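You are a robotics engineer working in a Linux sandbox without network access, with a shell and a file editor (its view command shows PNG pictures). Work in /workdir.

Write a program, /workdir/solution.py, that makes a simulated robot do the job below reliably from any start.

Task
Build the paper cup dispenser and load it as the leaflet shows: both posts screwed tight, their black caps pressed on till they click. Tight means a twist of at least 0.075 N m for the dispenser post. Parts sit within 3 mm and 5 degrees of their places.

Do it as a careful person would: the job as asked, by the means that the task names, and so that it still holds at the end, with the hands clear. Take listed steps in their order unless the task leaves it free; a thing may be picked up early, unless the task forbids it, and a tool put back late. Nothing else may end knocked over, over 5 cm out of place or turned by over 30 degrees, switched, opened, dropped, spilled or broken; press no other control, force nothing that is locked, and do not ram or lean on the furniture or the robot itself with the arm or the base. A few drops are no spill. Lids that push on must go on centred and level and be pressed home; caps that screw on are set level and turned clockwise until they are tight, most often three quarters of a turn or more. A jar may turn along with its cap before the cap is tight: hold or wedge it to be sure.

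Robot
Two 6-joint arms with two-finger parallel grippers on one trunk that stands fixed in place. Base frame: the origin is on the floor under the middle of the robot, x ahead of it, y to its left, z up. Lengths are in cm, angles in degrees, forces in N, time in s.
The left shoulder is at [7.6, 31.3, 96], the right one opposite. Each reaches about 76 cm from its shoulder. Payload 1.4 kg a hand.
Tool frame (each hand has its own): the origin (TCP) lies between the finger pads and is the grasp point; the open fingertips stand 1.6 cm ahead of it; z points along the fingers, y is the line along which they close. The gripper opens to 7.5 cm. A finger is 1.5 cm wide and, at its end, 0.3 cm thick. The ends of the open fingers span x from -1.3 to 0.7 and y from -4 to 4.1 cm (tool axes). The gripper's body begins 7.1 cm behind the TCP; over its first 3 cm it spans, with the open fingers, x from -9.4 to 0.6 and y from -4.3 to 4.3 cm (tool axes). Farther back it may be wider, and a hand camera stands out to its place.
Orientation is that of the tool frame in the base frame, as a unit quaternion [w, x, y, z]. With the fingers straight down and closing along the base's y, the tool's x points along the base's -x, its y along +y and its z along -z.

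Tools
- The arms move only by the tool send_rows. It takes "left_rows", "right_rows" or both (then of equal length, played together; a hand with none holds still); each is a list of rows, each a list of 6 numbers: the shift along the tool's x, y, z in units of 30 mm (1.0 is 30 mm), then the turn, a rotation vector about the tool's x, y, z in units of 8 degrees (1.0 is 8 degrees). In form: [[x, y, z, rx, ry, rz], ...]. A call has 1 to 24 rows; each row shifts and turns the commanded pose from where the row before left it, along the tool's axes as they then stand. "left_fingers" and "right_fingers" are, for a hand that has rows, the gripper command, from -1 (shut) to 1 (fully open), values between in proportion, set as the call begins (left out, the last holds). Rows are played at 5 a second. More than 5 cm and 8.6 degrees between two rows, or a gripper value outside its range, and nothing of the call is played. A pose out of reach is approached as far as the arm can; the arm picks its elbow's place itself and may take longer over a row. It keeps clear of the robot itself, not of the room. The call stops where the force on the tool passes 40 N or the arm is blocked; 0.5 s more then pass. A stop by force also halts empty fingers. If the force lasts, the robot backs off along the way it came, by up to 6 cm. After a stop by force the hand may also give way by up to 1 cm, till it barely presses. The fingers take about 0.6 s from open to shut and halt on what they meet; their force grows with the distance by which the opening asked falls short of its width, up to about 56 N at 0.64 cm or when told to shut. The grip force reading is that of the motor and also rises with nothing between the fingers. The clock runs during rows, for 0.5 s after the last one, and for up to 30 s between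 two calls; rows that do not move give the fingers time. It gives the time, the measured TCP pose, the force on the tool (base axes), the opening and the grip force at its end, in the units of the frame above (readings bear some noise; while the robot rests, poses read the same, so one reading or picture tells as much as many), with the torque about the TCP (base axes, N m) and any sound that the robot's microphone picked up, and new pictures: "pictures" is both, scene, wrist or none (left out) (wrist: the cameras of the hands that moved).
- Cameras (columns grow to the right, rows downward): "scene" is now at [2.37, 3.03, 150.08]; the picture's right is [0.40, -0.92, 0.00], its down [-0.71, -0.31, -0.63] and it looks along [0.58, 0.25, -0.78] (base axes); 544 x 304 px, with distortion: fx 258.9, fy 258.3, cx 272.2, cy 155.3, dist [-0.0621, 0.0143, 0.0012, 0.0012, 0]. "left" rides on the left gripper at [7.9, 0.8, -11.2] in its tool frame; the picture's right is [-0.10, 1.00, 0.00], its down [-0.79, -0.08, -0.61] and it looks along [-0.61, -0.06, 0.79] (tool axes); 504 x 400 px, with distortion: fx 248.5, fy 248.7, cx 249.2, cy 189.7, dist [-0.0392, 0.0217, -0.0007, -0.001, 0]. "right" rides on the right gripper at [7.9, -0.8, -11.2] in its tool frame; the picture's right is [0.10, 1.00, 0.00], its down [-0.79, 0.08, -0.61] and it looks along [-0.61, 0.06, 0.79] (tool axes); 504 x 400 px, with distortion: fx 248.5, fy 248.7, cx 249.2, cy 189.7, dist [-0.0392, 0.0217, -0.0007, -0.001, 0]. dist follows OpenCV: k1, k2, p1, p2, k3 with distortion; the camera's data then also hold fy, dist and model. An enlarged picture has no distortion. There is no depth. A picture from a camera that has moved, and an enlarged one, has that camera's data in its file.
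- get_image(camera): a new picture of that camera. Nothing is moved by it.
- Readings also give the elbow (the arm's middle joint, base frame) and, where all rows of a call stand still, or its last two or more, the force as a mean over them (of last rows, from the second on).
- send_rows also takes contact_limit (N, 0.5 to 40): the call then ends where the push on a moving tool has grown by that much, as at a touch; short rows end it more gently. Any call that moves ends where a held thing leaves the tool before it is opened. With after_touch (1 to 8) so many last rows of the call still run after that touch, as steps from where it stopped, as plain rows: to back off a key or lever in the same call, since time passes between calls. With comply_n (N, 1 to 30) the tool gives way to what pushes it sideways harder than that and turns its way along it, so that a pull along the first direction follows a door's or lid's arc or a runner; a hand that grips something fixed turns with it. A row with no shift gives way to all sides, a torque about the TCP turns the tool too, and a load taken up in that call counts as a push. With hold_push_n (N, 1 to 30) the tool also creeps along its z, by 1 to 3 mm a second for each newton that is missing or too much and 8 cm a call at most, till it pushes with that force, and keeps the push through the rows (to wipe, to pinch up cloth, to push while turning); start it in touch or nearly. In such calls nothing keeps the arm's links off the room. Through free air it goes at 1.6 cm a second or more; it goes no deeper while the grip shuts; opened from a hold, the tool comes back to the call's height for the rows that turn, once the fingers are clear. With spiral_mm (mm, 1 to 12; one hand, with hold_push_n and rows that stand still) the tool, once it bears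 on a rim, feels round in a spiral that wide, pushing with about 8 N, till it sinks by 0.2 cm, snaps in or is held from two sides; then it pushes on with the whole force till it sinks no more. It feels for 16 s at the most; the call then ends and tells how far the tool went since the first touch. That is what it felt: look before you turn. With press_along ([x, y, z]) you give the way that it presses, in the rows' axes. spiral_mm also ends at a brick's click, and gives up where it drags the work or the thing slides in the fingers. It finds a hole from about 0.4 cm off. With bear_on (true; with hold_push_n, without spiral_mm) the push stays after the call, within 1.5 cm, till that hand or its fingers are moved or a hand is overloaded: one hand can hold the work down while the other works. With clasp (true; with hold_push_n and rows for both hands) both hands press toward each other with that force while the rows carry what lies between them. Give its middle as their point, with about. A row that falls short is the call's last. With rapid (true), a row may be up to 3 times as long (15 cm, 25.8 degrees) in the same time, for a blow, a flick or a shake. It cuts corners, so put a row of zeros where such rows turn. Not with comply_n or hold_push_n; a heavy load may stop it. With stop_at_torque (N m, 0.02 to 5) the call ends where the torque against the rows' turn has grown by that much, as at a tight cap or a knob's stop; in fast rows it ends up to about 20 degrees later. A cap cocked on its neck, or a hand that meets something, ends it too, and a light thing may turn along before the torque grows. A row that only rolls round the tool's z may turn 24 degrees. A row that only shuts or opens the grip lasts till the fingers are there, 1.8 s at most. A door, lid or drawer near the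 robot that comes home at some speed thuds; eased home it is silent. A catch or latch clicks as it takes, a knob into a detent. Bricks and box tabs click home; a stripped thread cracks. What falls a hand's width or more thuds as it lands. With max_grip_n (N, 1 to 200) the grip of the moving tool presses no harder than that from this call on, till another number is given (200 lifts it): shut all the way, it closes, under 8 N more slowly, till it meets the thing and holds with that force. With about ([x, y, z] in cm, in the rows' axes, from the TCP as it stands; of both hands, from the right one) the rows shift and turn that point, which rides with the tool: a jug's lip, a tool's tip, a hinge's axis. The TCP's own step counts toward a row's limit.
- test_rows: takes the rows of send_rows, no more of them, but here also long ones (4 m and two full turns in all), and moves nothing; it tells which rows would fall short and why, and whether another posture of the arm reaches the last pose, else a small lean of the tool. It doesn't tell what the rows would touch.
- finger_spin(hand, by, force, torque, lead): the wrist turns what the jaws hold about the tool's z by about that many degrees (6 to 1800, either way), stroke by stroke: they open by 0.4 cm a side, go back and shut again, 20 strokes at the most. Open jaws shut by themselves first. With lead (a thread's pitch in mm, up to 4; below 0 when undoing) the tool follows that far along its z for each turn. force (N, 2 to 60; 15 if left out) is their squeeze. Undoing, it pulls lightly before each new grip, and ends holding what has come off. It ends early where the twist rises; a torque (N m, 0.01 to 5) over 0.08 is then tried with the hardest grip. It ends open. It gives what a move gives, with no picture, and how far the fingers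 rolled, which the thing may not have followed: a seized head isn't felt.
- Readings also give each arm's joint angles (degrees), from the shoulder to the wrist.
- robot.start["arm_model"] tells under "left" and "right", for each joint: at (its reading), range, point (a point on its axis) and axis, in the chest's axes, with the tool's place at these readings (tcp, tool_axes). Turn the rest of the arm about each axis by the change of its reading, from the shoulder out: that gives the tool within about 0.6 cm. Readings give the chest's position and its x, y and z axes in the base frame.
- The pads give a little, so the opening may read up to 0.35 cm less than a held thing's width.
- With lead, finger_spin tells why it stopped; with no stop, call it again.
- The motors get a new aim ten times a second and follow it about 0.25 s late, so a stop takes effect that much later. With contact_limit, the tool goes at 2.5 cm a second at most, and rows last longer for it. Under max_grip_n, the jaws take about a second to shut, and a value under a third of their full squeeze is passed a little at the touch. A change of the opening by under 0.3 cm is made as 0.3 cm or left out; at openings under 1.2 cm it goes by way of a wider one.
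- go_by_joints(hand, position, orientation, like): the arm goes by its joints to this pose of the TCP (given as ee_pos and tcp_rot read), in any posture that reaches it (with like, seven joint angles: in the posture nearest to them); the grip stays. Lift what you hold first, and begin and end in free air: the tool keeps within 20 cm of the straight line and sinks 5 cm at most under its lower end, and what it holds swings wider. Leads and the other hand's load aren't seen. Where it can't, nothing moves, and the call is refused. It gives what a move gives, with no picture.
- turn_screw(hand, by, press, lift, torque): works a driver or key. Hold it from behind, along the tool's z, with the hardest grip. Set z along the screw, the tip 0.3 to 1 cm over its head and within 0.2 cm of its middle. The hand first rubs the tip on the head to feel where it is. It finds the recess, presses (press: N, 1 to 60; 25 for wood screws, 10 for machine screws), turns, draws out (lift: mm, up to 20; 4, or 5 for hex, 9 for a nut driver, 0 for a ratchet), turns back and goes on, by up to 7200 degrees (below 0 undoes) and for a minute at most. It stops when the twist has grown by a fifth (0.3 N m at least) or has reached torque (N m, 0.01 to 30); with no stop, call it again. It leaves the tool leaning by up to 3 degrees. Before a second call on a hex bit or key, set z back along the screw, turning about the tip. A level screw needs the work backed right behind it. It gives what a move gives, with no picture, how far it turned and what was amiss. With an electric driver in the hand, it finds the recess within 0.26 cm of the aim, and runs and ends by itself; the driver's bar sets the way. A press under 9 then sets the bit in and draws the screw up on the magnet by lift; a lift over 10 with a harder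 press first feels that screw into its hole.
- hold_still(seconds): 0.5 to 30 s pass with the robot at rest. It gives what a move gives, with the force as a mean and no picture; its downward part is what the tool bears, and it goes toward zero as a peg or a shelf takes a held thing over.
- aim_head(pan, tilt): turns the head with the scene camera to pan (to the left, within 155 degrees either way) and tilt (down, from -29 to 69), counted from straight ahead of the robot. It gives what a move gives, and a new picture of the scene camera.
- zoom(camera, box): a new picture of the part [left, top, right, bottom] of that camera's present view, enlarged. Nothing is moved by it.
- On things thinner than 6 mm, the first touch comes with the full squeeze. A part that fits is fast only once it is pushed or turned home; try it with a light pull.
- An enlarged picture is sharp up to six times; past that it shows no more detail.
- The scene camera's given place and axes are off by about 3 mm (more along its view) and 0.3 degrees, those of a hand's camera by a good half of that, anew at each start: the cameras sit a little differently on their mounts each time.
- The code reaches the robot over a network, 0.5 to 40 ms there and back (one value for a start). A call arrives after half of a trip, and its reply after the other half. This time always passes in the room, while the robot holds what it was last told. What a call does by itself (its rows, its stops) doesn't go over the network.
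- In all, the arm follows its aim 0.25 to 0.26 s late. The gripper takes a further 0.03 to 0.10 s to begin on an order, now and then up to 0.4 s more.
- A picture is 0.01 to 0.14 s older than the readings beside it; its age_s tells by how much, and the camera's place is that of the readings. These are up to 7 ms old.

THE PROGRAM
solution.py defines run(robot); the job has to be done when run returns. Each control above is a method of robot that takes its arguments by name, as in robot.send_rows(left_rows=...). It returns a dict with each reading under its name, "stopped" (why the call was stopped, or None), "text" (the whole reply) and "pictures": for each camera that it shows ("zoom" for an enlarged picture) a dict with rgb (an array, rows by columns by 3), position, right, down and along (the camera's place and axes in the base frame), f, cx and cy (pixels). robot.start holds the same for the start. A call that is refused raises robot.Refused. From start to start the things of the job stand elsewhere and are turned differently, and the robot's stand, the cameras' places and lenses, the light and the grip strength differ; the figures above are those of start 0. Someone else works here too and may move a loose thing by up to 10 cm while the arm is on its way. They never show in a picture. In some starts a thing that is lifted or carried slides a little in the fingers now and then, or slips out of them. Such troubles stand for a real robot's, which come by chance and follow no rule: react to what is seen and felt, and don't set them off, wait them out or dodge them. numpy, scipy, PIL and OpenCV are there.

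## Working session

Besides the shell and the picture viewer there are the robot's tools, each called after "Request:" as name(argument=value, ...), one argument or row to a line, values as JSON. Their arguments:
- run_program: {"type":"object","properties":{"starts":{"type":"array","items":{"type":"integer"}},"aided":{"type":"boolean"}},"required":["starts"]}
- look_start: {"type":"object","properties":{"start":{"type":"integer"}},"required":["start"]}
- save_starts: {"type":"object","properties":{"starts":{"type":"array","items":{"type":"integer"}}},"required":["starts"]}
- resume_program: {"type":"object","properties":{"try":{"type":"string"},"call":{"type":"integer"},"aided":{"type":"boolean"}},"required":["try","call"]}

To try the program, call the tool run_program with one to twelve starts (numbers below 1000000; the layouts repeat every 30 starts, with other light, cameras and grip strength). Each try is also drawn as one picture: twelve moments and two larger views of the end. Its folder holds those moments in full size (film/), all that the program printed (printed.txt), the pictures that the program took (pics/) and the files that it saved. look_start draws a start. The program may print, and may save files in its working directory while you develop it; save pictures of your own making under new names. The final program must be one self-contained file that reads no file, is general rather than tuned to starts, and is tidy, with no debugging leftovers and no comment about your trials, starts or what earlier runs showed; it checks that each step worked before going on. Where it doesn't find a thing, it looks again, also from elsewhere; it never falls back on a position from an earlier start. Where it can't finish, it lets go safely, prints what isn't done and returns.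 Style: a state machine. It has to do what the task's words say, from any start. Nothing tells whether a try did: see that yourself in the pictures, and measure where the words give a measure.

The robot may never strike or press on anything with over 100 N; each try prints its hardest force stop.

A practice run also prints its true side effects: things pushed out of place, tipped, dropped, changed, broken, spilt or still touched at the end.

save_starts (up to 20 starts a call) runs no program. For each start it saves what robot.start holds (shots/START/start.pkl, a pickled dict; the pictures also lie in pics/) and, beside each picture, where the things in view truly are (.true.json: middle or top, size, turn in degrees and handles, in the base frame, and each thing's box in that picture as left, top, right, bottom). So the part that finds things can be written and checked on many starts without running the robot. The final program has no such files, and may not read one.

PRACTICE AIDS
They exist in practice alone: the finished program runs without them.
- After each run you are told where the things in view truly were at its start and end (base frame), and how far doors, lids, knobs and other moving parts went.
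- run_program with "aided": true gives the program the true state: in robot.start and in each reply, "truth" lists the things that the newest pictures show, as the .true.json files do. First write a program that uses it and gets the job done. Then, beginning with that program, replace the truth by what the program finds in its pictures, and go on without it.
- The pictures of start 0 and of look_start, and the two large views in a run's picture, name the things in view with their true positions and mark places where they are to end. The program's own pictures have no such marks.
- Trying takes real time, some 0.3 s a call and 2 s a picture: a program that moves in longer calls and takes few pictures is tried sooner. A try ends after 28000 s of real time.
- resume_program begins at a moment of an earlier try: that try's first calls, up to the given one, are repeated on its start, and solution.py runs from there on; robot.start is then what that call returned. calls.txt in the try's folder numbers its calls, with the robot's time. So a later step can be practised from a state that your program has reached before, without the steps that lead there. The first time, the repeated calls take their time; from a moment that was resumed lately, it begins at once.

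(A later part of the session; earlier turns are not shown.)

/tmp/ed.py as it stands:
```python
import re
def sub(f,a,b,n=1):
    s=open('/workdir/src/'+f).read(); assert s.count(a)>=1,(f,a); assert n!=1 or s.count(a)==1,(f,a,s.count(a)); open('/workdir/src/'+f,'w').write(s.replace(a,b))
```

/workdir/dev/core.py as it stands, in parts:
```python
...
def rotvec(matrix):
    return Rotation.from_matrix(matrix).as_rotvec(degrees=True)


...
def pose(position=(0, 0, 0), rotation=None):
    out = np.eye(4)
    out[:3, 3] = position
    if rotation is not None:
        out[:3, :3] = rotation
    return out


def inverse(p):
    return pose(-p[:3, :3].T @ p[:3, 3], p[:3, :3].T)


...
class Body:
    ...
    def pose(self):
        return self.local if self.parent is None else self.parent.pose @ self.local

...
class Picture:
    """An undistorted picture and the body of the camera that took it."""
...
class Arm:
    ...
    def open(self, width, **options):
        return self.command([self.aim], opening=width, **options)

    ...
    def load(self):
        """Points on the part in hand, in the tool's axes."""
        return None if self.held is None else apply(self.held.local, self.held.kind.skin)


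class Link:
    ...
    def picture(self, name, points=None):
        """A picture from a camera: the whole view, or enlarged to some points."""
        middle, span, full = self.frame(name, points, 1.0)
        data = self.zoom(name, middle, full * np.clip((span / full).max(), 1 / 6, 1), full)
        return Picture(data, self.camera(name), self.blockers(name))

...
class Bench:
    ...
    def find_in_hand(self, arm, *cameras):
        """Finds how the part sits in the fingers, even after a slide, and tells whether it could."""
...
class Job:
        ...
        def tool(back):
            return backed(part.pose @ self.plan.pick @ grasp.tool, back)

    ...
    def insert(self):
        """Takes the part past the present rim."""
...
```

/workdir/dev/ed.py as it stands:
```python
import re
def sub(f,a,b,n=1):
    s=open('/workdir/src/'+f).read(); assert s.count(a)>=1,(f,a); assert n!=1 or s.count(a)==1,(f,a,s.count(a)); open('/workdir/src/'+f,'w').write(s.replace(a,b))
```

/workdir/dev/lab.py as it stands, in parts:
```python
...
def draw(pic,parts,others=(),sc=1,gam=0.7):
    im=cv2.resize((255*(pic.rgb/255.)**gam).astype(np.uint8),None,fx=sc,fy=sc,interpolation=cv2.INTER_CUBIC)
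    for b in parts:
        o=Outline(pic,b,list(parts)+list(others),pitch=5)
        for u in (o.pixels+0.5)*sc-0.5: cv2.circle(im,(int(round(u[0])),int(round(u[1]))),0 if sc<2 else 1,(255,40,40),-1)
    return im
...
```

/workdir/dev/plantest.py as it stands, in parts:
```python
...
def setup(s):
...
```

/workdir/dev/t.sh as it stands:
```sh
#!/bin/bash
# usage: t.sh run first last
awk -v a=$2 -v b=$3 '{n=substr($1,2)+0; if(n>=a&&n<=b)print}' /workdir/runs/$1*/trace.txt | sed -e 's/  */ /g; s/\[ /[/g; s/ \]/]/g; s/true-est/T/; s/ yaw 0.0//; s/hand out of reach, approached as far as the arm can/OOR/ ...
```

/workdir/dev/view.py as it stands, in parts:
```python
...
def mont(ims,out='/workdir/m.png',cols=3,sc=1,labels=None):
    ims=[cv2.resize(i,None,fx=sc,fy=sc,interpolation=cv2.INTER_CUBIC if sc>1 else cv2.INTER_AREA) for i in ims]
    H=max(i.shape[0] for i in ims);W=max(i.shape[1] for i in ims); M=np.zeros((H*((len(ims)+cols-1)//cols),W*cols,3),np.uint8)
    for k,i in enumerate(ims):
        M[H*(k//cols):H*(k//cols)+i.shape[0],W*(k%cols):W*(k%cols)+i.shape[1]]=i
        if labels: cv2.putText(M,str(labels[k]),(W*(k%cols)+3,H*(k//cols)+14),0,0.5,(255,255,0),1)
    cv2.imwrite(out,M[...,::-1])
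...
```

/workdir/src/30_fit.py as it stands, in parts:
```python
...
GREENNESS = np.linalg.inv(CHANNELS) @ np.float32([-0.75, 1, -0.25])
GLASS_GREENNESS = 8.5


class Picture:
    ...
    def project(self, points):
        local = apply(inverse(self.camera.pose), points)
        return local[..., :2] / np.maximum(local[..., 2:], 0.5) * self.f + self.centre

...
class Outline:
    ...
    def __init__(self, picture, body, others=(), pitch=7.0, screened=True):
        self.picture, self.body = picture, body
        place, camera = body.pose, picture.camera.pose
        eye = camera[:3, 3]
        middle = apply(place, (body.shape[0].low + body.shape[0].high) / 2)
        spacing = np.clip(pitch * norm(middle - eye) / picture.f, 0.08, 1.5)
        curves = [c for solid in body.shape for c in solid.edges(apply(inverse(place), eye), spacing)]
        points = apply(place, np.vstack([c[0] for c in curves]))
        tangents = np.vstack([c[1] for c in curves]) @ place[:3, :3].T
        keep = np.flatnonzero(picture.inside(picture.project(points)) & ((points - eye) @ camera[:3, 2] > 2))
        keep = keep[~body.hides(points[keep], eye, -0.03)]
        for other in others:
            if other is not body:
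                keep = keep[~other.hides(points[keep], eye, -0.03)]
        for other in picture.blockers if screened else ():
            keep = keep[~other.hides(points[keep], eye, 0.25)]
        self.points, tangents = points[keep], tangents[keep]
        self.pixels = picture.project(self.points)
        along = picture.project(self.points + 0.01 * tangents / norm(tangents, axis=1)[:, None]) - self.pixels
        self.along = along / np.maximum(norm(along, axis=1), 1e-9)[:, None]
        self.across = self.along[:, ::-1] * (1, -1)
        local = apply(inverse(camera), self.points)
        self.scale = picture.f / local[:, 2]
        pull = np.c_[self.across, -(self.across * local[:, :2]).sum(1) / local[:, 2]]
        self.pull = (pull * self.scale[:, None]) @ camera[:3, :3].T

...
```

View /workdir/m.png

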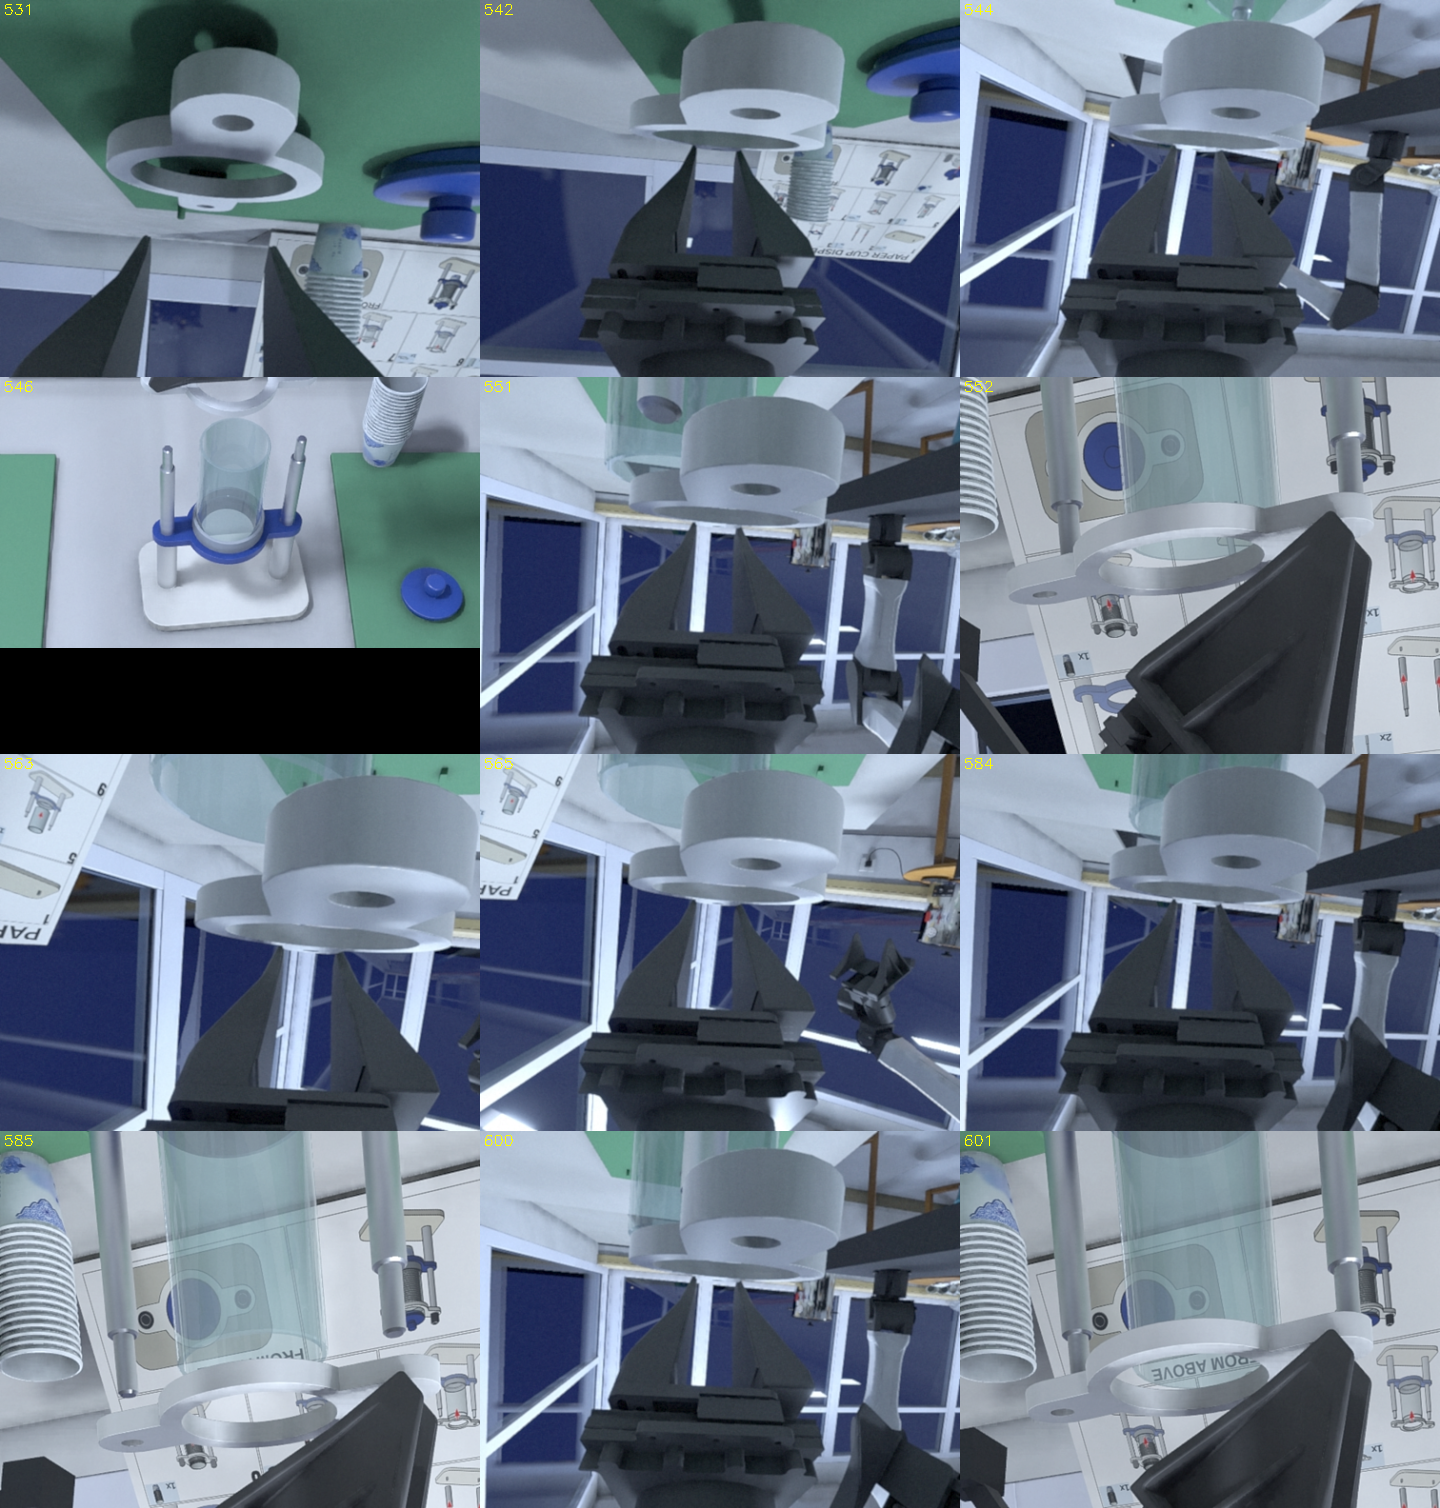

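```bash
cd /workdir; for r in 031_start300 027_start180; do n=$(grep "PICK white plate.*tilt 56" runs/$r/trace.txt | head -1 | sed 's/^\[\([0-9]*\).*/\1/'); dev/t.sh $r $n $((n+62)) 175 | grep -v "settle\|feed\|check"; echo; done
```

```text
[521 790s] best_of white plate 0.70 from first 0.08 0.6 T [0.53 0.29 -0.1] tilt 0 z0 1.6
[521 790s] look ['s5', 'l6', 'r6'] all 0.72 foot 0.61/6 moved [-0. 0.01 -0.] 0.0 T [0.41 0.31 1.14] tilt 0 z0 0.0
[521 790s] PICK white plate left w 2.6 at [4.54 0. 1.71] tilt 56 cost 4.9 
[526 830s] look ['l1', 'l2'] all 0.77 white plate 0.80/487 moved [-0.05 -0. 0.01] 0.0 T [0.55 0.35 -0.1] tilt 0 z0 1.6
[528 832s] look ['l1'] all 0.66 white plate 0.67/233 moved [-0.01 -0.01 -0.01] 0.0 T [0.56 0.37 -0.09] tilt 0 z0 1.6
[531 835s] LIFT opening 2.49
[533 836s] best_of white plate 0.61 from first 0.09 0.1 T [0.51 0.37 -0.2] tilt 1 z0 3.4
[533 836s] look ['l1'] all 0.65 white plate 0.63/218 moved [0.01 0. -0.09] 0.0 off [-30.45 5.39 3.69] lean 1.5 yaw -89.8 T [0.5 0.37 -0.11] tilt 1 z0 3.4
[533 836s] REDIRECT
[533 836s] CARRY white plate left w 2.6 at [4.6 -0.1 1.66] tilt 56 cost 1.6 
[535 842s] best_of white plate 0.51 from first 0.25 2.9 T [0.22 0.25 0.12] tilt 3 z0 21.4
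[535 842s] look ['l1'] all 0.59 white plate 0.60/239 moved [-0.07 -0.08 0.09] 0.3 off [-0.06 -0.06 21.91] lean 3.7 yaw 0.2 T [0.29 0.33 0.03] tilt 3 z0 21.4
[537 842s] look ['l1', 's5'] all 0.62 white plate 0.62/304 moved [0.13 0. 0.08] 0.3 off [-0.06 -0.19 21.99] lean 3.6 T [0.17 0.33 -0.05] tilt 3 z0 21.4
[539 842s] look ['l1', 's5'] all 0.61 white plate 0.62/315 moved [0.01 0.01 0.] 0.0 off [-0.05 -0.2 22.] lean 3.6 yaw -0.0 T [0.15 0.31 -0.05] tilt 3 z0 21.4
[541 848s] look ['r1'] all 0.58 white plate 0.47/48 moved [0. 0. -0.] 0.0 off [-0.02 -0.22 22.] lean 3.6 yaw -0.0 T [0.13 0.29 -0.16] tilt 3 z0 21.4
[543 848s] best_of white plate 0.58 from first 0.06 0.3 T [0.16 0.34 -0.13] tilt 3 z0 21.4
[543 848s] look ['l1', 'r4'] all 0.64 white plate 0.63/410 moved [0.01 0.03 0.02] 0.1 off [-0.03 -0.21 21.99] lean 3.5 yaw -0.1 T [0.15 0.3 -0.15] tilt 3 z0 21.4
[543 848s] ALIGN
[546 850s] look ['l1', 'r4'] all 0.65 white plate 0.64/405 moved [-0.01 0.06 -0.09] 0.1 off [-0.06 0.11 20.18] lean 1.3 yaw -0.0 T [0.17 0.35 -0.14] tilt 1 z0 19.9
[548 853s] INSERT
[560 862s] look ['l1', 'r4'] all 0.57 white plate 0.56/335 moved [0.03 -0.03 -0.03] 0.1 off [0. -0.04 17.82] lean 0.6 yaw 0.1 T [0.13 0.29 -0.08] tilt 0 z0 17.7
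[560 862s] SLIDE
[563 865s] RELEASE turned 0
[565 867s] INSPECT
[568 867s] look ['s5', 'l1', 'r4'] all 0.51 foot 0.68/5 moved [0.01 -0.01 0.] 0.1 off [-0. -0. 17.6] lean 0.4 T [0.4 0.32 1.14] tilt 0 z0 0.0
[568 867s] best_of white plate 0.57 from first 0.16 0.2 T [0.17 0.33 -0.06] tilt 0 z0 17.6
[568 867s] look ['s5', 'l1', 'r4'] all 0.61 white plate 0.58/545 moved [0.01 0. 0.01] 0.0 off [-0.02 -0.11 17.71] lean 0.6 T [0.16 0.33 -0.07] tilt 0 z0 17.6
[568 867s] REVIEW
[577 878s] LOOK_AHEAD
[577 878s] CHOOSE
[580 878s] best_of cap 0.61 from first 0.07 1.0 T [0.3 0.27 -0.13] tilt 0 z0 0.0
[580 878s] look ['s5', 'l6', 'r6'] all 0.68 foot 0.57/269 moved [0.01 -0.01 0.] 0.0 T [0.39 0.33 1.14] tilt 0 z0 0.0
[583 878s] best_of cap 0.57 from first 0.05 1.5 T [0.42 0.33 -0.04] tilt 0 z0 0.0
[583 878s] look ['s5', 'l6', 'r6'] all 0.62 foot 0.63/369 moved [0.01 0.01 0.] 0.0 T [0.37 0.32 1.14] tilt 0 z0 0.0
[583 878s] PICK cap left w 1.7 at [-0.18 0. 2.24] tilt 21 cost 0.5 

[463 678s] best_of white plate 0.57 from first 0.09 0.2 T [0.36 -0.1 -0.13] tilt 0 z0 1.6
[463 678s] look ['s5', 'l6', 'r6'] all 0.68 foot 0.63/8 moved [0. -0. 0.] 0.0 T [0.46 -0.34 1.15] tilt 0 z0 0.0
[463 678s] PICK white plate left w 2.6 at [4.54 0. 1.71] tilt 56 cost 4.4 
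[468 690s] look ['l1', 'l1'] all 0.77 white plate 0.80/483 moved [-0.01 -0.01 -0.01] 0.1 T [0.45 -0.14 -0.08] tilt 0 z0 1.6
[470 691s] look ['l1'] all 0.71 white plate 0.72/240 moved [-0.02 -0.01 -0.01] 0.0 T [0.47 -0.13 -0.08] tilt 0 z0 1.6
[475 697s] LIFT opening 2.5
[477 698s] best_of white plate 0.66 from first 0.10 0.4 T [0.43 -0.05 -0.17] tilt 1 z0 3.9
[477 698s] look ['l1'] all 0.68 white plate 0.67/218 moved [-0.01 0.08 -0.18] 0.1 off [-30.68 5.8 3.97] lean 1.0 yaw 89.6 T [0.44 -0.13 0.02] tilt 1 z0 3.9
[477 698s] REDIRECT
[477 698s] CARRY white plate left w 2.6 at [4.52 0.02 1.61] tilt 56 cost 2.0 
[479 704s] best_of white plate 0.58 from first 0.02 0.1 T [0.27 -0.25 0.1] tilt 1 z0 21.9
[479 704s] look ['l1'] all 0.55 white plate 0.60/217 moved [-0.02 0.07 0.06] 0.3 off [0.47 0.07 22.01] lean 0.0 yaw 0.5 T [0.29 -0.33 0.04] tilt 1 z0 21.9
[481 704s] look ['l1', 's5'] all 0.56 white plate 0.60/283 moved [0.07 -0.03 0.06] 0.1 off [0.45 0.01 22.07] lean 0.1 yaw 0.4 T [0.21 -0.3 -0.02] tilt 1 z0 21.9
[483 704s] look ['l1', 's5'] all 0.55 white plate 0.61/289 moved [0.01 -0. 0.01] 0.0 off [0.45 -0. 22.08] lean 0.1 yaw 0.4 T [0.21 -0.3 -0.03] tilt 1 z0 21.9
[485 709s] look ['r1'] all 0.43 white plate 0.29/50 moved [-0. 0. 0.01] 0.0 off [0.44 0. 22.04] lean 0.1 yaw 0.4 T [0.21 -0.29 -0.09] tilt 1 z0 21.9
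[487 709s] best_of white plate 0.53 from first 0.05 0.2 T [0.22 -0.25 -0.07] tilt 1 z0 21.9
[487 709s] look ['l1', 'r4'] all 0.53 white plate 0.56/389 moved [0. 0.04 0.03] 0.1 off [0.43 0.01 22.05] lean 0.2 yaw 0.3 T [0.22 -0.28 -0.1] tilt 1 z0 21.9
[487 709s] ALIGN
[490 712s] look ['l1', 'r4'] all 0.57 white plate 0.59/379 moved [0.02 0. -0.] 0.0 off [0.1 0.14 20.47] lean 0.8 yaw 0.1 T [0.25 -0.35 -0.12] tilt 1 z0 20.3
[497 717s] look ['l1', 'r4'] all 0.57 white plate 0.58/382 moved [-0.03 -0.05 -0.04] 0.1 off [-0.07 0.02 20.21] lean 1.1 yaw -0.0 T [0.23 -0.28 -0.06] tilt 1 z0 20.0
[500 721s] INSERT
[508 726s] look ['l1', 'r3'] all 0.49 white plate 0.49/320 moved [-0.01 0.06 0.] 0.3 off [-0. -0.13 17.73] lean 1.0 yaw 0.2 T [0.3 -0.35 -0.08] tilt 0 z0 17.6
[508 726s] SLIDE
[512 730s] RELEASE turned 0
[514 733s] INSPECT
[517 733s] look ['s5', 'l1', 'r3'] all 0.48 foot 0.55/4 moved [-0. -0.01 0.] 0.0 off [0. 0. 17.6] lean 0.4 T [0.46 -0.33 1.15] tilt 0 z0 0.0
[517 733s] best_of white plate 0.52 from first 0.17 0.4 T [0.31 -0.35 -0.06] tilt 0 z0 17.6
[517 733s] look ['s5', 'l1', 'r3'] all 0.55 white plate 0.53/525 moved [0. -0.02 0.] 0.0 off [-0.01 -0.13 17.71] lean 0.7 yaw 0.2 T [0.3 -0.33 -0.06] tilt 0 z0 17.6
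[517 733s] REVIEW
```

```bash
cd /workdir; sed -n 1,60p dev/lab.py; cat dev/view.py; ls runs/030_start327/pics | head -4; cat $(ls runs/030_start327/pics/*zoom.json | head -1)
```

```text
import sys,glob; sys.path.insert(0,'/workdir/dev')
from view import *
import base as B
from rec import *
import os,importlib
_src='\n\n'.join(open(f).read() for f in sorted(glob.glob('/workdir/src/*.py')))
if not os.path.exists('/workdir/dev/core.py') or open('/workdir/dev/core.py').read()!=_src: open('/workdir/dev/core.py','w').write(_src)
from core import *
np.set_printoptions(precision=2,suppress=True,linewidth=170)
KEY={'foot':FOOT,'blue':BLUE_PLATE,'white':WHITE_PLATE,'collar':COLLAR,'tube':TUBE,'cup stack':CUPS,'lid':LID,'dispenser post':POST,'cap':CAP,'board':BOARD}
def bodies(truth):
    out=[]
    for t in truth:
        k=[v for a,v in KEY.items() if a in t['name']]
        if not k: continue
        k=k[-1]; Rm=turn_z(t['yaw'])@turn_x(t['tilt'])
        out.append(Part(k,pose([*t['centre'][:2],t['foot_top_z'][0]],Rm) if t['tilt']<3 else pose(t['centre'],Rm)@pose((0,0,-k.height/2))))
    return out
def draw(pic,parts,others=(),sc=1,gam=0.7):
    im=cv2.resize((255*(pic.rgb/255.)**gam).astype(np.uint8),None,fx=sc,fy=sc,interpolation=cv2.INTER_CUBIC)
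    for b in parts:
        o=Outline(pic,b,list(parts)+list(others),pitch=5)
        for u in (o.pixels+0.5)*sc-0.5: cv2.circle(im,(int(round(u[0])),int(round(u[1]))),0 if sc<2 else 1,(255,40,40),-1)
    return im
def world(link,truth,spread=0.06):
    bs=bodies(truth); W={}
    for b in sorted(bs,key=lambda b:-b.position[1]):
        n=b.name+('L' if b.name+'L' not in W else 'R') if b.name in('post','cap','board') else b.name.split()[0]
        W[n]=b; link.belief.reset(b,(spread,spread,0.02,0.05,0.05,0.5 if b.name in('foot','blue plate','white plate','board') else 0))
    return W
def corners(b,z=None):
    lo=np.min([s.low for s in b.shape],0); hi=np.max([s.high for s in b.shape],0)
    if z: lo[2],hi[2]=z
    return apply(b.pose,list(itertools.product(*zip(lo,hi))))
SHOTS=[]
def see(link,views,parts,others=(),keep=None):
    pics=[link.picture(n,p) for n,p in views]
    F=link.belief.fit(pics,parts,others); m=[F.match(p) for p in parts]; link.belief.accept(F)
    if keep is not None:
        for p in pics: SHOTS.append(draw(p,parts,others)); cv2.imwrite('shot%02d_%s.png'%(len(SHOTS),keep),SHOTS[-1][...,::-1])
    return ' '.join('%s %.2f/%d'%(p.name,*x) for p,x in zip(parts,m) if x[1])
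def truth_of(R,key,near=None):
    R.get_image(camera='scene'); ts=[t for t in R.truth if key in t['name']]
    return [(t['centre'],t['yaw'],t['tilt'],t['foot_top_z']) for t in ts]

def checkpoint(R,name,link,*objs):
    robot,link.robot=link.robot,None
    pickle.dump((link,objs),open('ck_%s.pkl'%name,'wb')); link.robot=robot; print('checkpoint',name,'call',len(R.log))
def restore(R,run,name):
    link,objs=pickle.load(open(glob.glob('/workdir/runs/%03d_*/ck_%s.pkl'%(run,name))[0],'rb')); link.robot=R
    return (link,*objs)
def run(robot):
    R=Rec(robot)
    try: go(R)
    finally: R.save()
def trace(run,side,first,last=10**6):
    L=load(run); Q=lambda r:(vec(*r[side+'_joint angles'])[[0,1,3,4,5,6]]-(0,0,0,0,90,0))*JOINT_SIGN[side]; C=forward(side,Q(L['start']))
    for i,e in enumerate(L['log']):
        rows=e['args'].get(side+'_rows',[])
        for r in rows: C=C@twist(np.array(r)*(3,3,3,8,8,8))
import sys,pickle,glob,cv2,numpy as np
def load(run): return pickle.load(open(glob.glob(f'/workdir/runs/{int(run):03d}_*/log.pkl')[0],'rb'))
def pics(L,pred=lambda t:True):
    return [(i,e['tag'],p) for i,e in enumerate(L['log']) for c,p in e['reply'].get('pictures',{}).items() if pred(e['tag'])]
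def mont(ims,out='/workdir/m.png',cols=3,sc=1,labels=None):
    ims=[cv2.resize(i,None,fx=sc,fy=sc,interpolation=cv2.INTER_CUBIC if sc>1 else cv2.INTER_AREA) for i in ims]
    H=max(i.shape[0] for i in ims);W=max(i.shape[1] for i in ims); M=np.zeros((H*((len(ims)+cols-1)//cols),W*cols,3),np.uint8)
    for k,i in enumerate(ims):
        M[H*(k//cols):H*(k//cols)+i.shape[0],W*(k%cols):W*(k%cols)+i.shape[1]]=i
        if labels: cv2.putText(M,str(labels[k]),(W*(k%cols)+3,H*(k//cols)+14),0,0.5,(255,255,0),1)
    cv2.imwrite(out,M[...,::-1])
def plot(series,size=(400,280),title='',lines=False,equal=False):
    W,H=size; im=np.full((H,W,3),255,np.uint8); cols=[(200,0,0),(0,0,220),(0,150,0),(200,120,0),(150,0,150),(0,150,150),(0,0,0)]
    A=np.vstack([np.c_[x,y] for x,y in series]); lo,hi=A.min(0),A.max(0); sp=np.maximum(hi-lo,1e-6)
    if equal: s=max(sp[0]/W,sp[1]/H); mid=(lo+hi)/2; sp=np.array([W,H])*s; lo=mid-sp/2; hi=mid+sp/2
    lo=lo-0.06*sp; sp=sp*1.12; P=lambda x,y:(int((x-lo[0])/sp[0]*W),int(H-(y-lo[1])/sp[1]*H))
    for ax in (0,1):
        st=10**np.floor(np.log10(sp[ax]/3)); st*=5 if sp[ax]/st>18 else 2 if sp[ax]/st>8 else 1
        for v in np.arange(np.ceil(lo[ax]/st),(lo[ax]+sp[ax])/st)*st:
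            a,b=(P(v,lo[1]),P(v,lo[1]+sp[1])) if ax==0 else (P(lo[0],v),P(lo[0]+sp[0],v))
            cv2.line(im,a,b,(120,)*3 if abs(v)<1e-9 else (225,)*3); cv2.putText(im,'%g'%round(v,4),(a[0]+2,a[1]-3),0,0.35,(60,60,60))
    for k,(x,y) in enumerate(series):
        p=[P(a,b) for a,b in zip(x,y)]
        for i,u in enumerate(p):
            cv2.circle(im,u,2,cols[k%7],-1)
            if lines and i: cv2.line(im,p[i-1],u,cols[k%7])
    cv2.putText(im,title,(40,14),0,0.45,(0,0,0)); cv2.rectangle(im,(0,0),(W-1,H-1),(0,0,0)); return im
def shots(run,cols=3,sc=1,pat='*'):
    fs=sorted(glob.glob('/workdir/runs/%03d_*/shot%s.[pj][np]g'%(run,pat))); mont([cv2.imread(f)[...,::-1] for f in fs],cols=cols,sc=sc,labels=[f.split('/')[-1][4:-4] for f in fs])
def show(run,calls,cols=3,sc=1):
    fs=[f for c in calls for f in sorted(glob.glob('/workdir/runs/%s*/shot%04d_*.jpg'%(run,c)))]; mont([cv2.imread(f)[...,::-1] for f in fs],cols=cols,sc=sc,labels=[f.split('/')[-1][4:-4] for f in fs])
if __name__=='__main__': show(sys.argv[1],[int(a) for a in sys.argv[2:]])
000_left.json
000_left.png
000_right.json
000_right.png
{"position": [2.51, -0.01, 149.44], "right": [-0.0018, -1.0, 0.0], "down": [-0.8288, 0.0015, -0.5596], "along": [0.5596, -0.001, -0.8288], "f": 219.0, "cx": 273.6, "cy": 156.5, "age_s": 0.046}
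```

```bash
cd /workdir; cat > t.py <<'E'
import sys; sys.path.insert(0,'dev')
from plantest import *
import json
d='/workdir/runs/030_start327'
ns=[int(l.split()[0]) for l in open(d+'/calls.txt') if l.split()[-1]=='zoom']
fs=sorted(glob.glob(d+'/pics/*_zoom.png'),key=lambda f:int(f.split('/')[-1].split('_')[0])); F=dict(zip(ns,fs))
job=setup(27); arm=job.arms['right']; part=job.bench.of(WHITE_PLATE)[0]; B=job.bench
g=[g for g in WHITE_PLATE.grasps if norm(g.tool[:3,3]-(4.54,0,1.71))<0.1][0]
for t in B.parts: t.located=False
for f in arm.fingers: f.local=pose((0,np.sign(f.local[1,3])*1.25,0))
ims=[]
for n in (542,544,551,565,584,600):
    data=json.load(open(F[n][:-3]+'json')); data['rgb']=cv2.imread(F[n])[...,::-1].copy()
    pic=Picture(data,arm.camera,[arm.hand]+arm.fingers); B.pictures=lambda *v:[pic]; B.correct=lambda p:None
    part.parent=arm.hand; part.local=inverse(g.tool); arm.held=part; part.located=True
    orig=B.best_of
    def bo(*a): r=orig(*a); print(n,'score %.2f'%r,end=' '); return r
    B.best_of=bo; B.find_in_hand(arm); B.best_of=orig
    T=g.tool@part.local; print(T[:3,3],rotvec(T[:3,:3])); ims.append(draw(pic,[part]))
mont(ims,sc=0.9)
E
OMP_NUM_THREADS=1 python t.py
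```

```text
542 score 0.65 [ 0.05 -0.01 -0.23] [ 0.15 -0.28 -0.36]
544 score 0.51 [ 0.05 -0.01 -0.24] [ 0.01 -0.31 -0.41]
551 score 0.57 [ 0.36 -0.01 -0.07] [-2.45  4.11 -0.75]
565 score 0.63 [ 0.07 -0.01 -0.25] [ 0.03 -0.71 -0.45]
584 score 0.56 [1.27 0.23 0.93] [ 1.65  3.08 -2.62]
600 score 0.58 [-0.17  0.05  0.3 ] [0.29 2.32 0.01]
```

View /workdir/m.png

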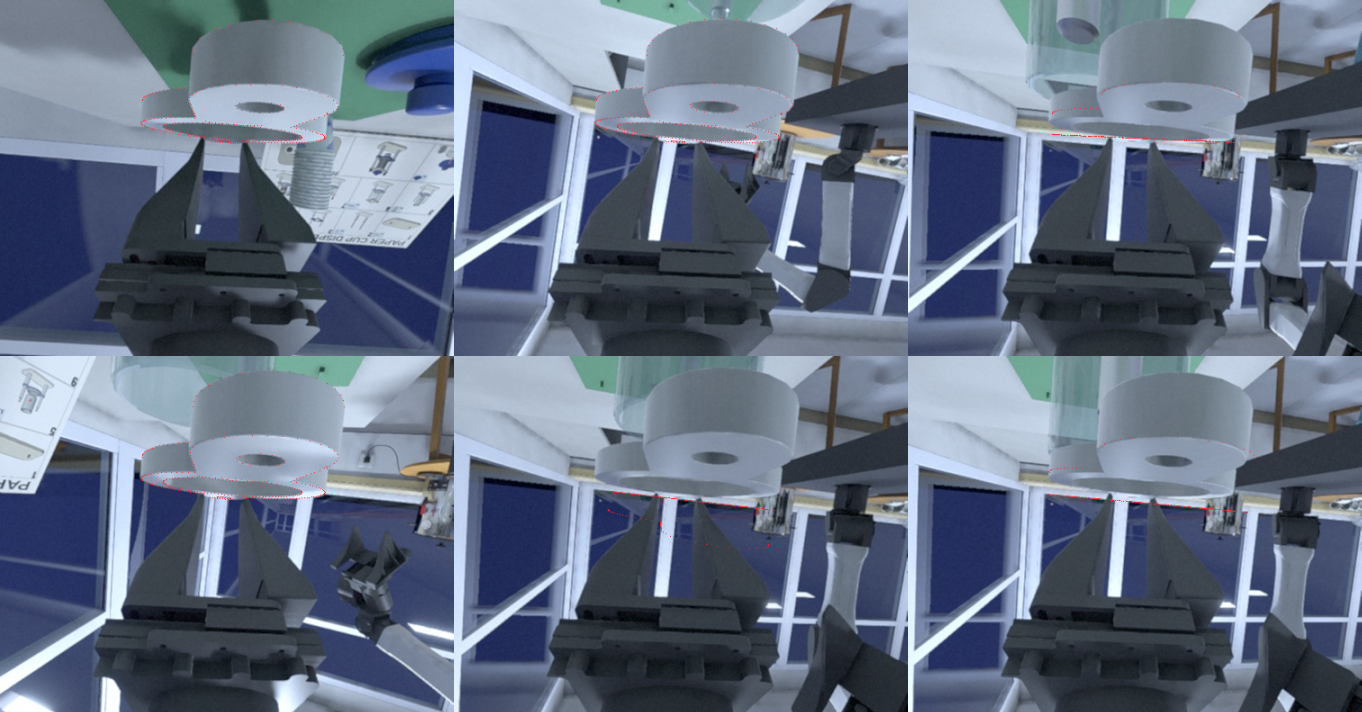

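```bash
cd /workdir; python - <<'E'
import sys; sys.path.insert(0,'dev')
from ed import sub
sub('30_fit.py',"""        self.points, tangents = points[keep], tangents[keep]
""","""        cells = picture.project(points[keep]) // CELL @ (1, 4096)  # edges that fall together count once
        keep = keep[np.sort(np.unique(cells, return_index=True)[1])]
        self.points, tangents = points[keep], tangents[keep]
""")
sub('30_fit.py',"GLASS_GREENNESS = 8.5\n","GLASS_GREENNESS = 8.5\nCELL = 3.0\n")
E
for c in 2.0 3.0 4.0 5.0; do sed -i "s/^CELL = .*/CELL = $c/" src/30_fit.py; echo cell $c; OMP_NUM_THREADS=1 python t.py; done; grep -n "Outline(" src/*.py
```

```text
cell 2.0
542 score 0.42 [ 0.05 -0.01 -0.23] [ 0.16 -0.29 -0.37]
544 score 0.35 [ 0.06 -0.    0.56] [ 0.06 -0.33 -0.39]
551 score 0.47 [-0.02 -0.    0.55] [-0.27  0.   -0.26]
565 score 0.34 [-0.35  2.09 -0.08] [ -1.49   4.5  -25.18]
584 score 0.34 [ 0.44  2.38 -0.02] [ -2.25   7.67 -29.92]
600 score 0.40 [ 0.06 -0.01  0.51] [ 0.07  0.1  -0.3 ]
cell 3.0
542 score 0.41 [ 0.05 -0.   -0.23] [ 0.17 -0.29 -0.27]
544 score 0.37 [ 0.01 -0.02  0.56] [ 0.04 -0.24 -0.49]
551 score 0.49 [-0.02 -0.    0.55] [-0.23 -0.01 -0.26]
565 score 0.37 [ 0.05  0.   -0.25] [ 0.07 -0.62 -0.29]
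584 score 0.36 [ 0.   -0.01  0.52] [ 0.15 -0.71 -0.38]
600 score 0.44 [0.03 0.   0.52] [ 0.08 -0.07 -0.18]
cell 4.0
542 score 0.40 [ 0.05 -0.01 -0.23] [ 0.24 -0.31 -0.33]
544 score 0.30 [ 1.83  0.05 -0.14] [-1.85  4.99 -1.14]
551 score 0.50 [-0.02 -0.01  0.55] [-0.19  0.   -0.33]
565 score 0.32 [-0.38  2.03 -0.1 ] [ -1.61   4.57 -24.23]
584 score 0.39 [ 0.02 -0.02  0.52] [ 0.19 -0.73 -0.48]
600 score 0.44 [ 0.05 -0.    0.51] [ 0.13 -0.05 -0.29]
cell 5.0
542 score 0.42 [ 0.04 -0.02  0.57] [ 0.17 -0.35 -0.46]
544 score 0.39 [ 0.01 -0.01  0.56] [-0.09 -0.21 -0.41]
551 score 0.50 [-0.04 -0.01  0.54] [-0.29  0.06 -0.28]
565 score 0.37 [ 0.05  0.01 -0.25] [ 0.07 -0.62 -0.28]
584 score 0.44 [ 0.08 -0.01  0.52] [ 0.29 -0.83 -0.47]
600 score 0.46 [-0.   -0.    0.53] [ 0.14 -0.03 -0.21]
src/30_fit.py:155:        outlines = [Outline(picture, part, self.others) for picture in self.pictures for part in self.parts]
src/35_scan.py:100:                for pixel in Outline(self.picture, thing, pitch=2, screened=False).pixels:
src/35_scan.py:124:        outline = Outline(self.picture, part, pitch=max(part.kind.size * self.scale / 18, 3), screened=False)
```

View /workdir/m.png

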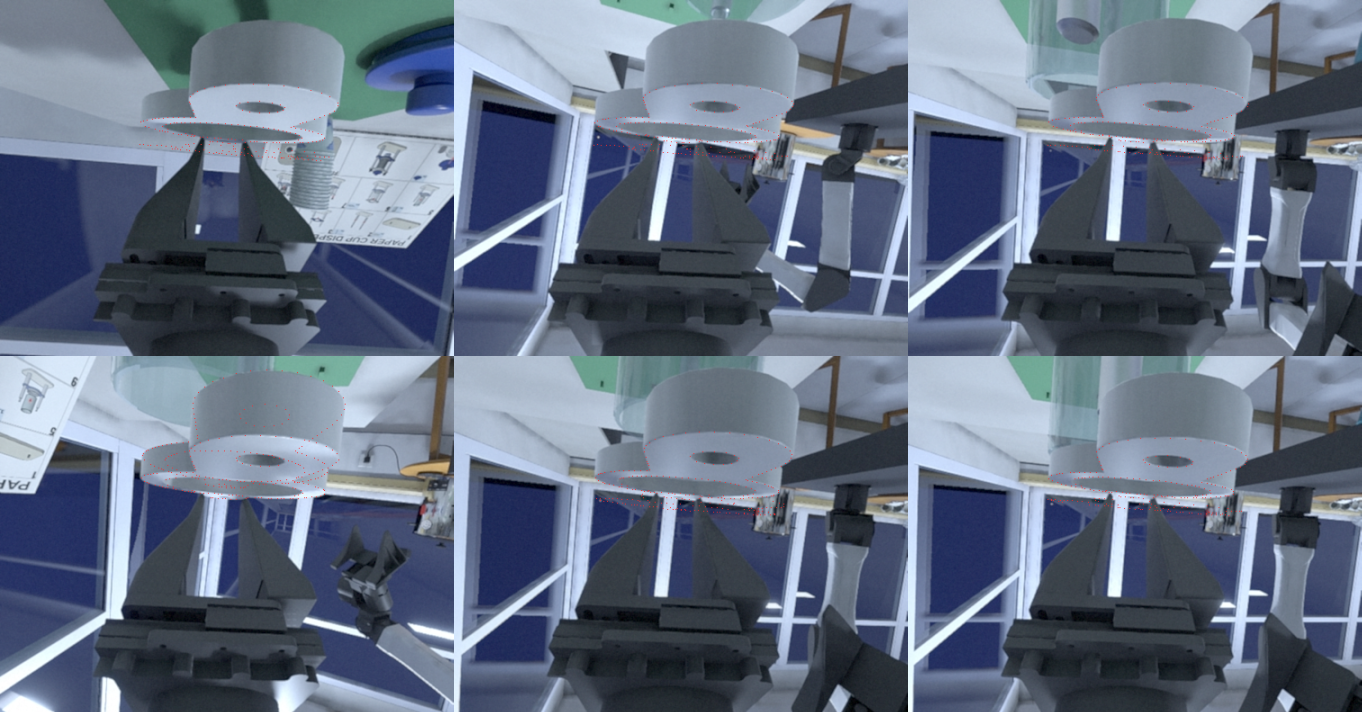

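```bash
cd /workdir; sed -n 1,227p src/20_shapes.py | grep -n "class Slab" -A 52
```

```text
92:class Slab:
93-    """A flat figure with holes, between two heights."""
94-    clear = False
95-
96-    def __init__(self, outline, holes, bottom, top):
97-        self.outlines, self.bottom, self.top = [outline] + list(holes), bottom, top
98-        self.grid, self.origin = distance_grid([outline], holes)
99-        self.low, self.high = np.r_[outline.min(0), bottom], np.r_[outline.max(0), top]
100-        self.corners = np.vstack([np.c_[outline, np.full(len(outline), z)] for z in (bottom, top)])
101-
102-    def distance(self, p):
103-        flat = grid_distance(self.grid, self.origin, p[..., 0], p[..., 1])
104-        upright = np.maximum(self.bottom - p[..., 2], p[..., 2] - self.top)
105-        return np.where((flat > 0) & (upright > 0), np.hypot(flat, upright), np.maximum(flat, upright))
106-
107-    def edges(self, eye, spacing):
108-        for outline in self.outlines:
109-            for z in (self.bottom, self.top):
110-                yield along_outline(outline, z, spacing)
111-
112-
113-class Hull:
114-    """The convex hull of some points. It hides things and is in the way, but has no edges to fit."""
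115-    clear = False
116-
117-    def __init__(self, corners):
118-        self.corners = np.array(corners, float)
119-        self.planes = np.unique(ConvexHull(self.corners).equations.round(5), axis=0)
120-        self.low, self.high = self.corners.min(0), self.corners.max(0)
121-
122-    def distance(self, p):
123-        return (p @ self.planes[:, :3].T + self.planes[:, 3]).max(-1)
124-
125-    def edges(self, eye, spacing):
126-        return ()
127-
128-
129-class Balls:
130-    """Some spheres, given as rows of x, y, z and radius."""
131-    clear = False
132-
133-    def __init__(self, balls):
134-        self.balls = balls
135-        self.low, self.high = (balls[:, :3] - balls[:, 3:]).min(0), (balls[:, :3] + balls[:, 3:]).max(0)
136-
137-    def distance(self, p):
138-        batches = np.array_split(p.reshape(-1, 3), 1 + p.size // 6000)
139-        distances = [(cdist(batch, self.balls[:, :3]) - self.balls[:, 3]).min(1) for batch in batches]
140-        return np.concatenate(distances).reshape(p.shape[:-1])
141-
142-
143-def box(x, y, z):
144-    return Hull(list(itertools.product(x, y, z)))
```

```bash
cd /workdir; sed -n 1,91p src/20_shapes.py; sed -n 146,227p src/20_shapes.py
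```

```text
# ---------------------------------------------------------------- shapes
# A shape is a list of solids. Each solid tells how far points are from it and which edges
# it shows to an eye.

CELL = 0.025


def distance_grid(outlines, holes=(), border=1.5):
    """Signed distance to a plane figure on a grid, and the grid's origin."""
    low = np.vstack(outlines).min(0) - border
    size = ((np.vstack(outlines).max(0) + border - low) / CELL).astype(int) + 1
    mask = np.zeros(size[::-1], np.uint8)
    for figures, value in ((outlines, 1), (holes, 0)):
        for figure in figures:
            cv2.fillPoly(mask, [np.round((figure - low) / CELL * 16).astype(np.int32)], value, shift=4)
    grid = ndimage.distance_transform_edt(1 - mask) - ndimage.distance_transform_edt(mask)
    return (grid * CELL).astype(np.float32), low


def grid_distance(grid, low, a, b):
    column, row = (a - low[0]) / CELL + 0.5, (b - low[1]) / CELL + 0.5
    c, r = np.clip(column, 0, grid.shape[1] - 1), np.clip(row, 0, grid.shape[0] - 1)
    return grid[r.astype(int), c.astype(int)] + np.hypot(column - c, row - r) * CELL


def circle(x, y, radius, start=0.0, end=360.0, count=48):
    a = np.radians(np.linspace(start, end, count, endpoint=end - start < 360))
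    return np.c_[x + radius * np.cos(a), y + radius * np.sin(a)]


def along_outline(outline, z, spacing):
    """Evenly spaced points and tangents on a closed outline."""
    closed = np.vstack([outline, outline[:1]])
    sides = np.diff(closed, axis=0)
    length = np.r_[0, np.cumsum(norm(sides, axis=1))]
    count = max(8, int(length[-1] / spacing))
    s = (np.arange(count) + 0.5) * length[-1] / count
    points = np.c_[np.interp(s, length, closed[:, 0]), np.interp(s, length, closed[:, 1]), np.full(count, z)]
    return points, np.c_[sides[np.searchsorted(length, s) - 1], np.zeros(count)]


class Lathe:
    """A solid of revolution. The profile lists (radius, z); edges are those of its corners that show."""
    clear = False

    def __init__(self, profile, edges=None, at=(0.0, 0.0)):
        self.profile, self.at = np.array(profile, float), vec(*at, 0)
        self.rings = self.profile if edges is None else self.profile[list(edges)]
        self.rings = self.rings[self.rings[:, 0] > 0]
        self.grid, self.origin = distance_grid([self.profile, self.profile * (-1, 1)])
        radius = self.profile[:, 0].max()
        self.low = self.at + (-radius, -radius, self.profile[:, 1].min())
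        self.high = self.at + (radius, radius, self.profile[:, 1].max())
        self.corners = np.vstack([np.c_[circle(*at, r, count=24), np.full(24, z)] for r, z in self.profile])

    def distance(self, p):
        radius = np.hypot(p[..., 0] - self.at[0], p[..., 1] - self.at[1])
        return grid_distance(self.grid, self.origin, radius, p[..., 2])

    def edges(self, eye, spacing):
        for radius, z in self.rings:
            a = np.linspace(0, 2 * np.pi, max(10, int(2 * np.pi * radius / spacing)), endpoint=False)
            yield (self.at + np.c_[radius * np.cos(a), radius * np.sin(a), np.full(len(a), z)],
                   np.c_[-np.sin(a), np.cos(a), np.zeros(len(a))])
        eye = eye - self.at
        for (r0, z0), (r1, z1) in zip(self.profile, self.profile[1:]):
            if z1 - z0 < 0.3 or min(r0, r1) <= 0:
                continue
            cosine = (r0 + (r1 - r0) / (z1 - z0) * (eye[2] - z0)) / max(norm(eye[:2]), 1e-6)
            if abs(cosine) >= 1:
                continue
            count = max(2, int((z1 - z0) / spacing))
            share = (np.arange(count)[:, None] + 0.5) / count
            for sign in (-1, 1):
                out = heading(azimuth(eye) + sign * math.degrees(math.acos(cosine)))
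                line = (r1 - r0) * out + (z1 - z0) * UP
                yield self.at + r0 * out + z0 * UP + share * line, np.tile(line, (count, 1))


class Glass(Lathe):
    """A clear tube. Only edges with both their faces to one side show, and they all run with that side alike."""
    clear = True

    def edges(self, eye, spacing):
        for points, tangents in super().edges(eye, spacing):
            outward, normals = points * (1, 1, 0), np.cross(tangents, eye - points)
            to_wall = np.sign(self.profile.mean(0) - np.c_[norm(outward, axis=1), points[:, 2]])
            side = np.sign((normals * outward).sum(1)) * to_wall[:, 0] + np.sign(normals[:, 2]) * to_wall[:, 1]
            yield points[side != 0], (tangents * side[:, None])[side != 0]



def rounded_rectangle(length, width, radius):
    x, y = length / 2 - radius, width / 2 - radius
    corners = ((x, y, 0), (-x, y, 90), (-x, -y, 180), (x, -y, 270))
    return np.vstack([circle(cx, cy, radius, a, a + 90, 9) for cx, cy, a in corners])


def blocked(points, eye, solid, margin):
    """Which points the solid hides from the eye; all in the solid's own frame."""
    ray = eye - points
    length = norm(ray, axis=1)
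    ray = ray / length[:, None]
    pad = max(margin, 0)
    safe = np.where(np.abs(ray) < 1e-6, 1e-6, ray)
    a, b = (solid.low - pad - points) / safe, (solid.high + pad - points) / safe
    enter = np.maximum(np.minimum(a, b).max(1), 0.03)
    leave = np.minimum(np.maximum(a, b).min(1), length)
    hit = np.flatnonzero(leave > enter)
    out = np.zeros(len(points), bool)
    if len(hit):
        t = enter[hit, None] + (leave - enter)[hit, None] * np.linspace(0.01, 1, 28) ** 1.5
        out[hit] = (solid.distance(points[hit, None] + t[..., None] * ray[hit, None]) < margin).any(1)
    return out


class Body:
    """Something with a pose in its parent's frame, and perhaps a shape."""

    def __init__(self, name, local, shape=(), parent=None):
        self.name, self.local, self.shape, self.parent = name, local, shape, parent

    @property
    def pose(self):
        return self.local if self.parent is None else self.parent.pose @ self.local

    @property
    def position(self):
        return self.pose[:3, 3]

    def put(self, world, parent=None):
        self.parent = parent
        self.local = world.copy() if parent is None else inverse(parent.pose) @ world

    def basis(self):
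        """The steps of the body that its terms in the filter stand for."""
        return np.eye(6)

    def correct(self, change):
        self.local = self.local @ twist(change)

    def corners(self, heights=None):
        """The corners of the box round the body, or round its stretch between two heights."""
        ranges = np.c_[np.min([s.low for s in self.shape], 0), np.max([s.high for s in self.shape], 0)]
        return apply(self.pose, list(itertools.product(ranges[0], ranges[1], heights or ranges[2])))

    def rides_on(self, other):
        return self is other or (self.parent is not None and self.parent.rides_on(other))

    def distance(self, points):
        local = apply(inverse(self.pose), points)
        return np.min([solid.distance(local) for solid in self.shape], axis=0)

    def hides(self, points, eye, margin):
        back = inverse(self.pose)
        points, eye = apply(back, points), apply(back, eye)
        out = np.zeros(len(points), bool)
        for solid in self.shape:
            if not solid.clear:
                out |= blocked(points, eye, solid, margin)
        return out


def skin_and_core(shape):
    """Points spread over a shape's surface, and a few spread over its inside."""
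    low, high = np.min([s.low for s in shape], 0), np.max([s.high for s in shape], 0)
    lines = [np.linspace(a, b, int((b - a) / 0.15) + 2) for a, b in zip(low, high)]
    grid = np.stack(np.meshgrid(*lines), -1).reshape(-1, 3)
    depth = np.min([solid.distance(grid) for solid in shape], 0)
    skin, core = grid[np.abs(depth) < 0.07], grid[depth < max(0.5 * depth.min(), -0.3)]
    skin = skin[np.argsort(-norm(skin - (low + high) / 2, axis=1))]
    skin = skin[np.unique(np.floor(skin / 0.9), axis=0, return_index=True)[1]]
    return skin, np.random.default_rng(0).choice(core, 48)
```

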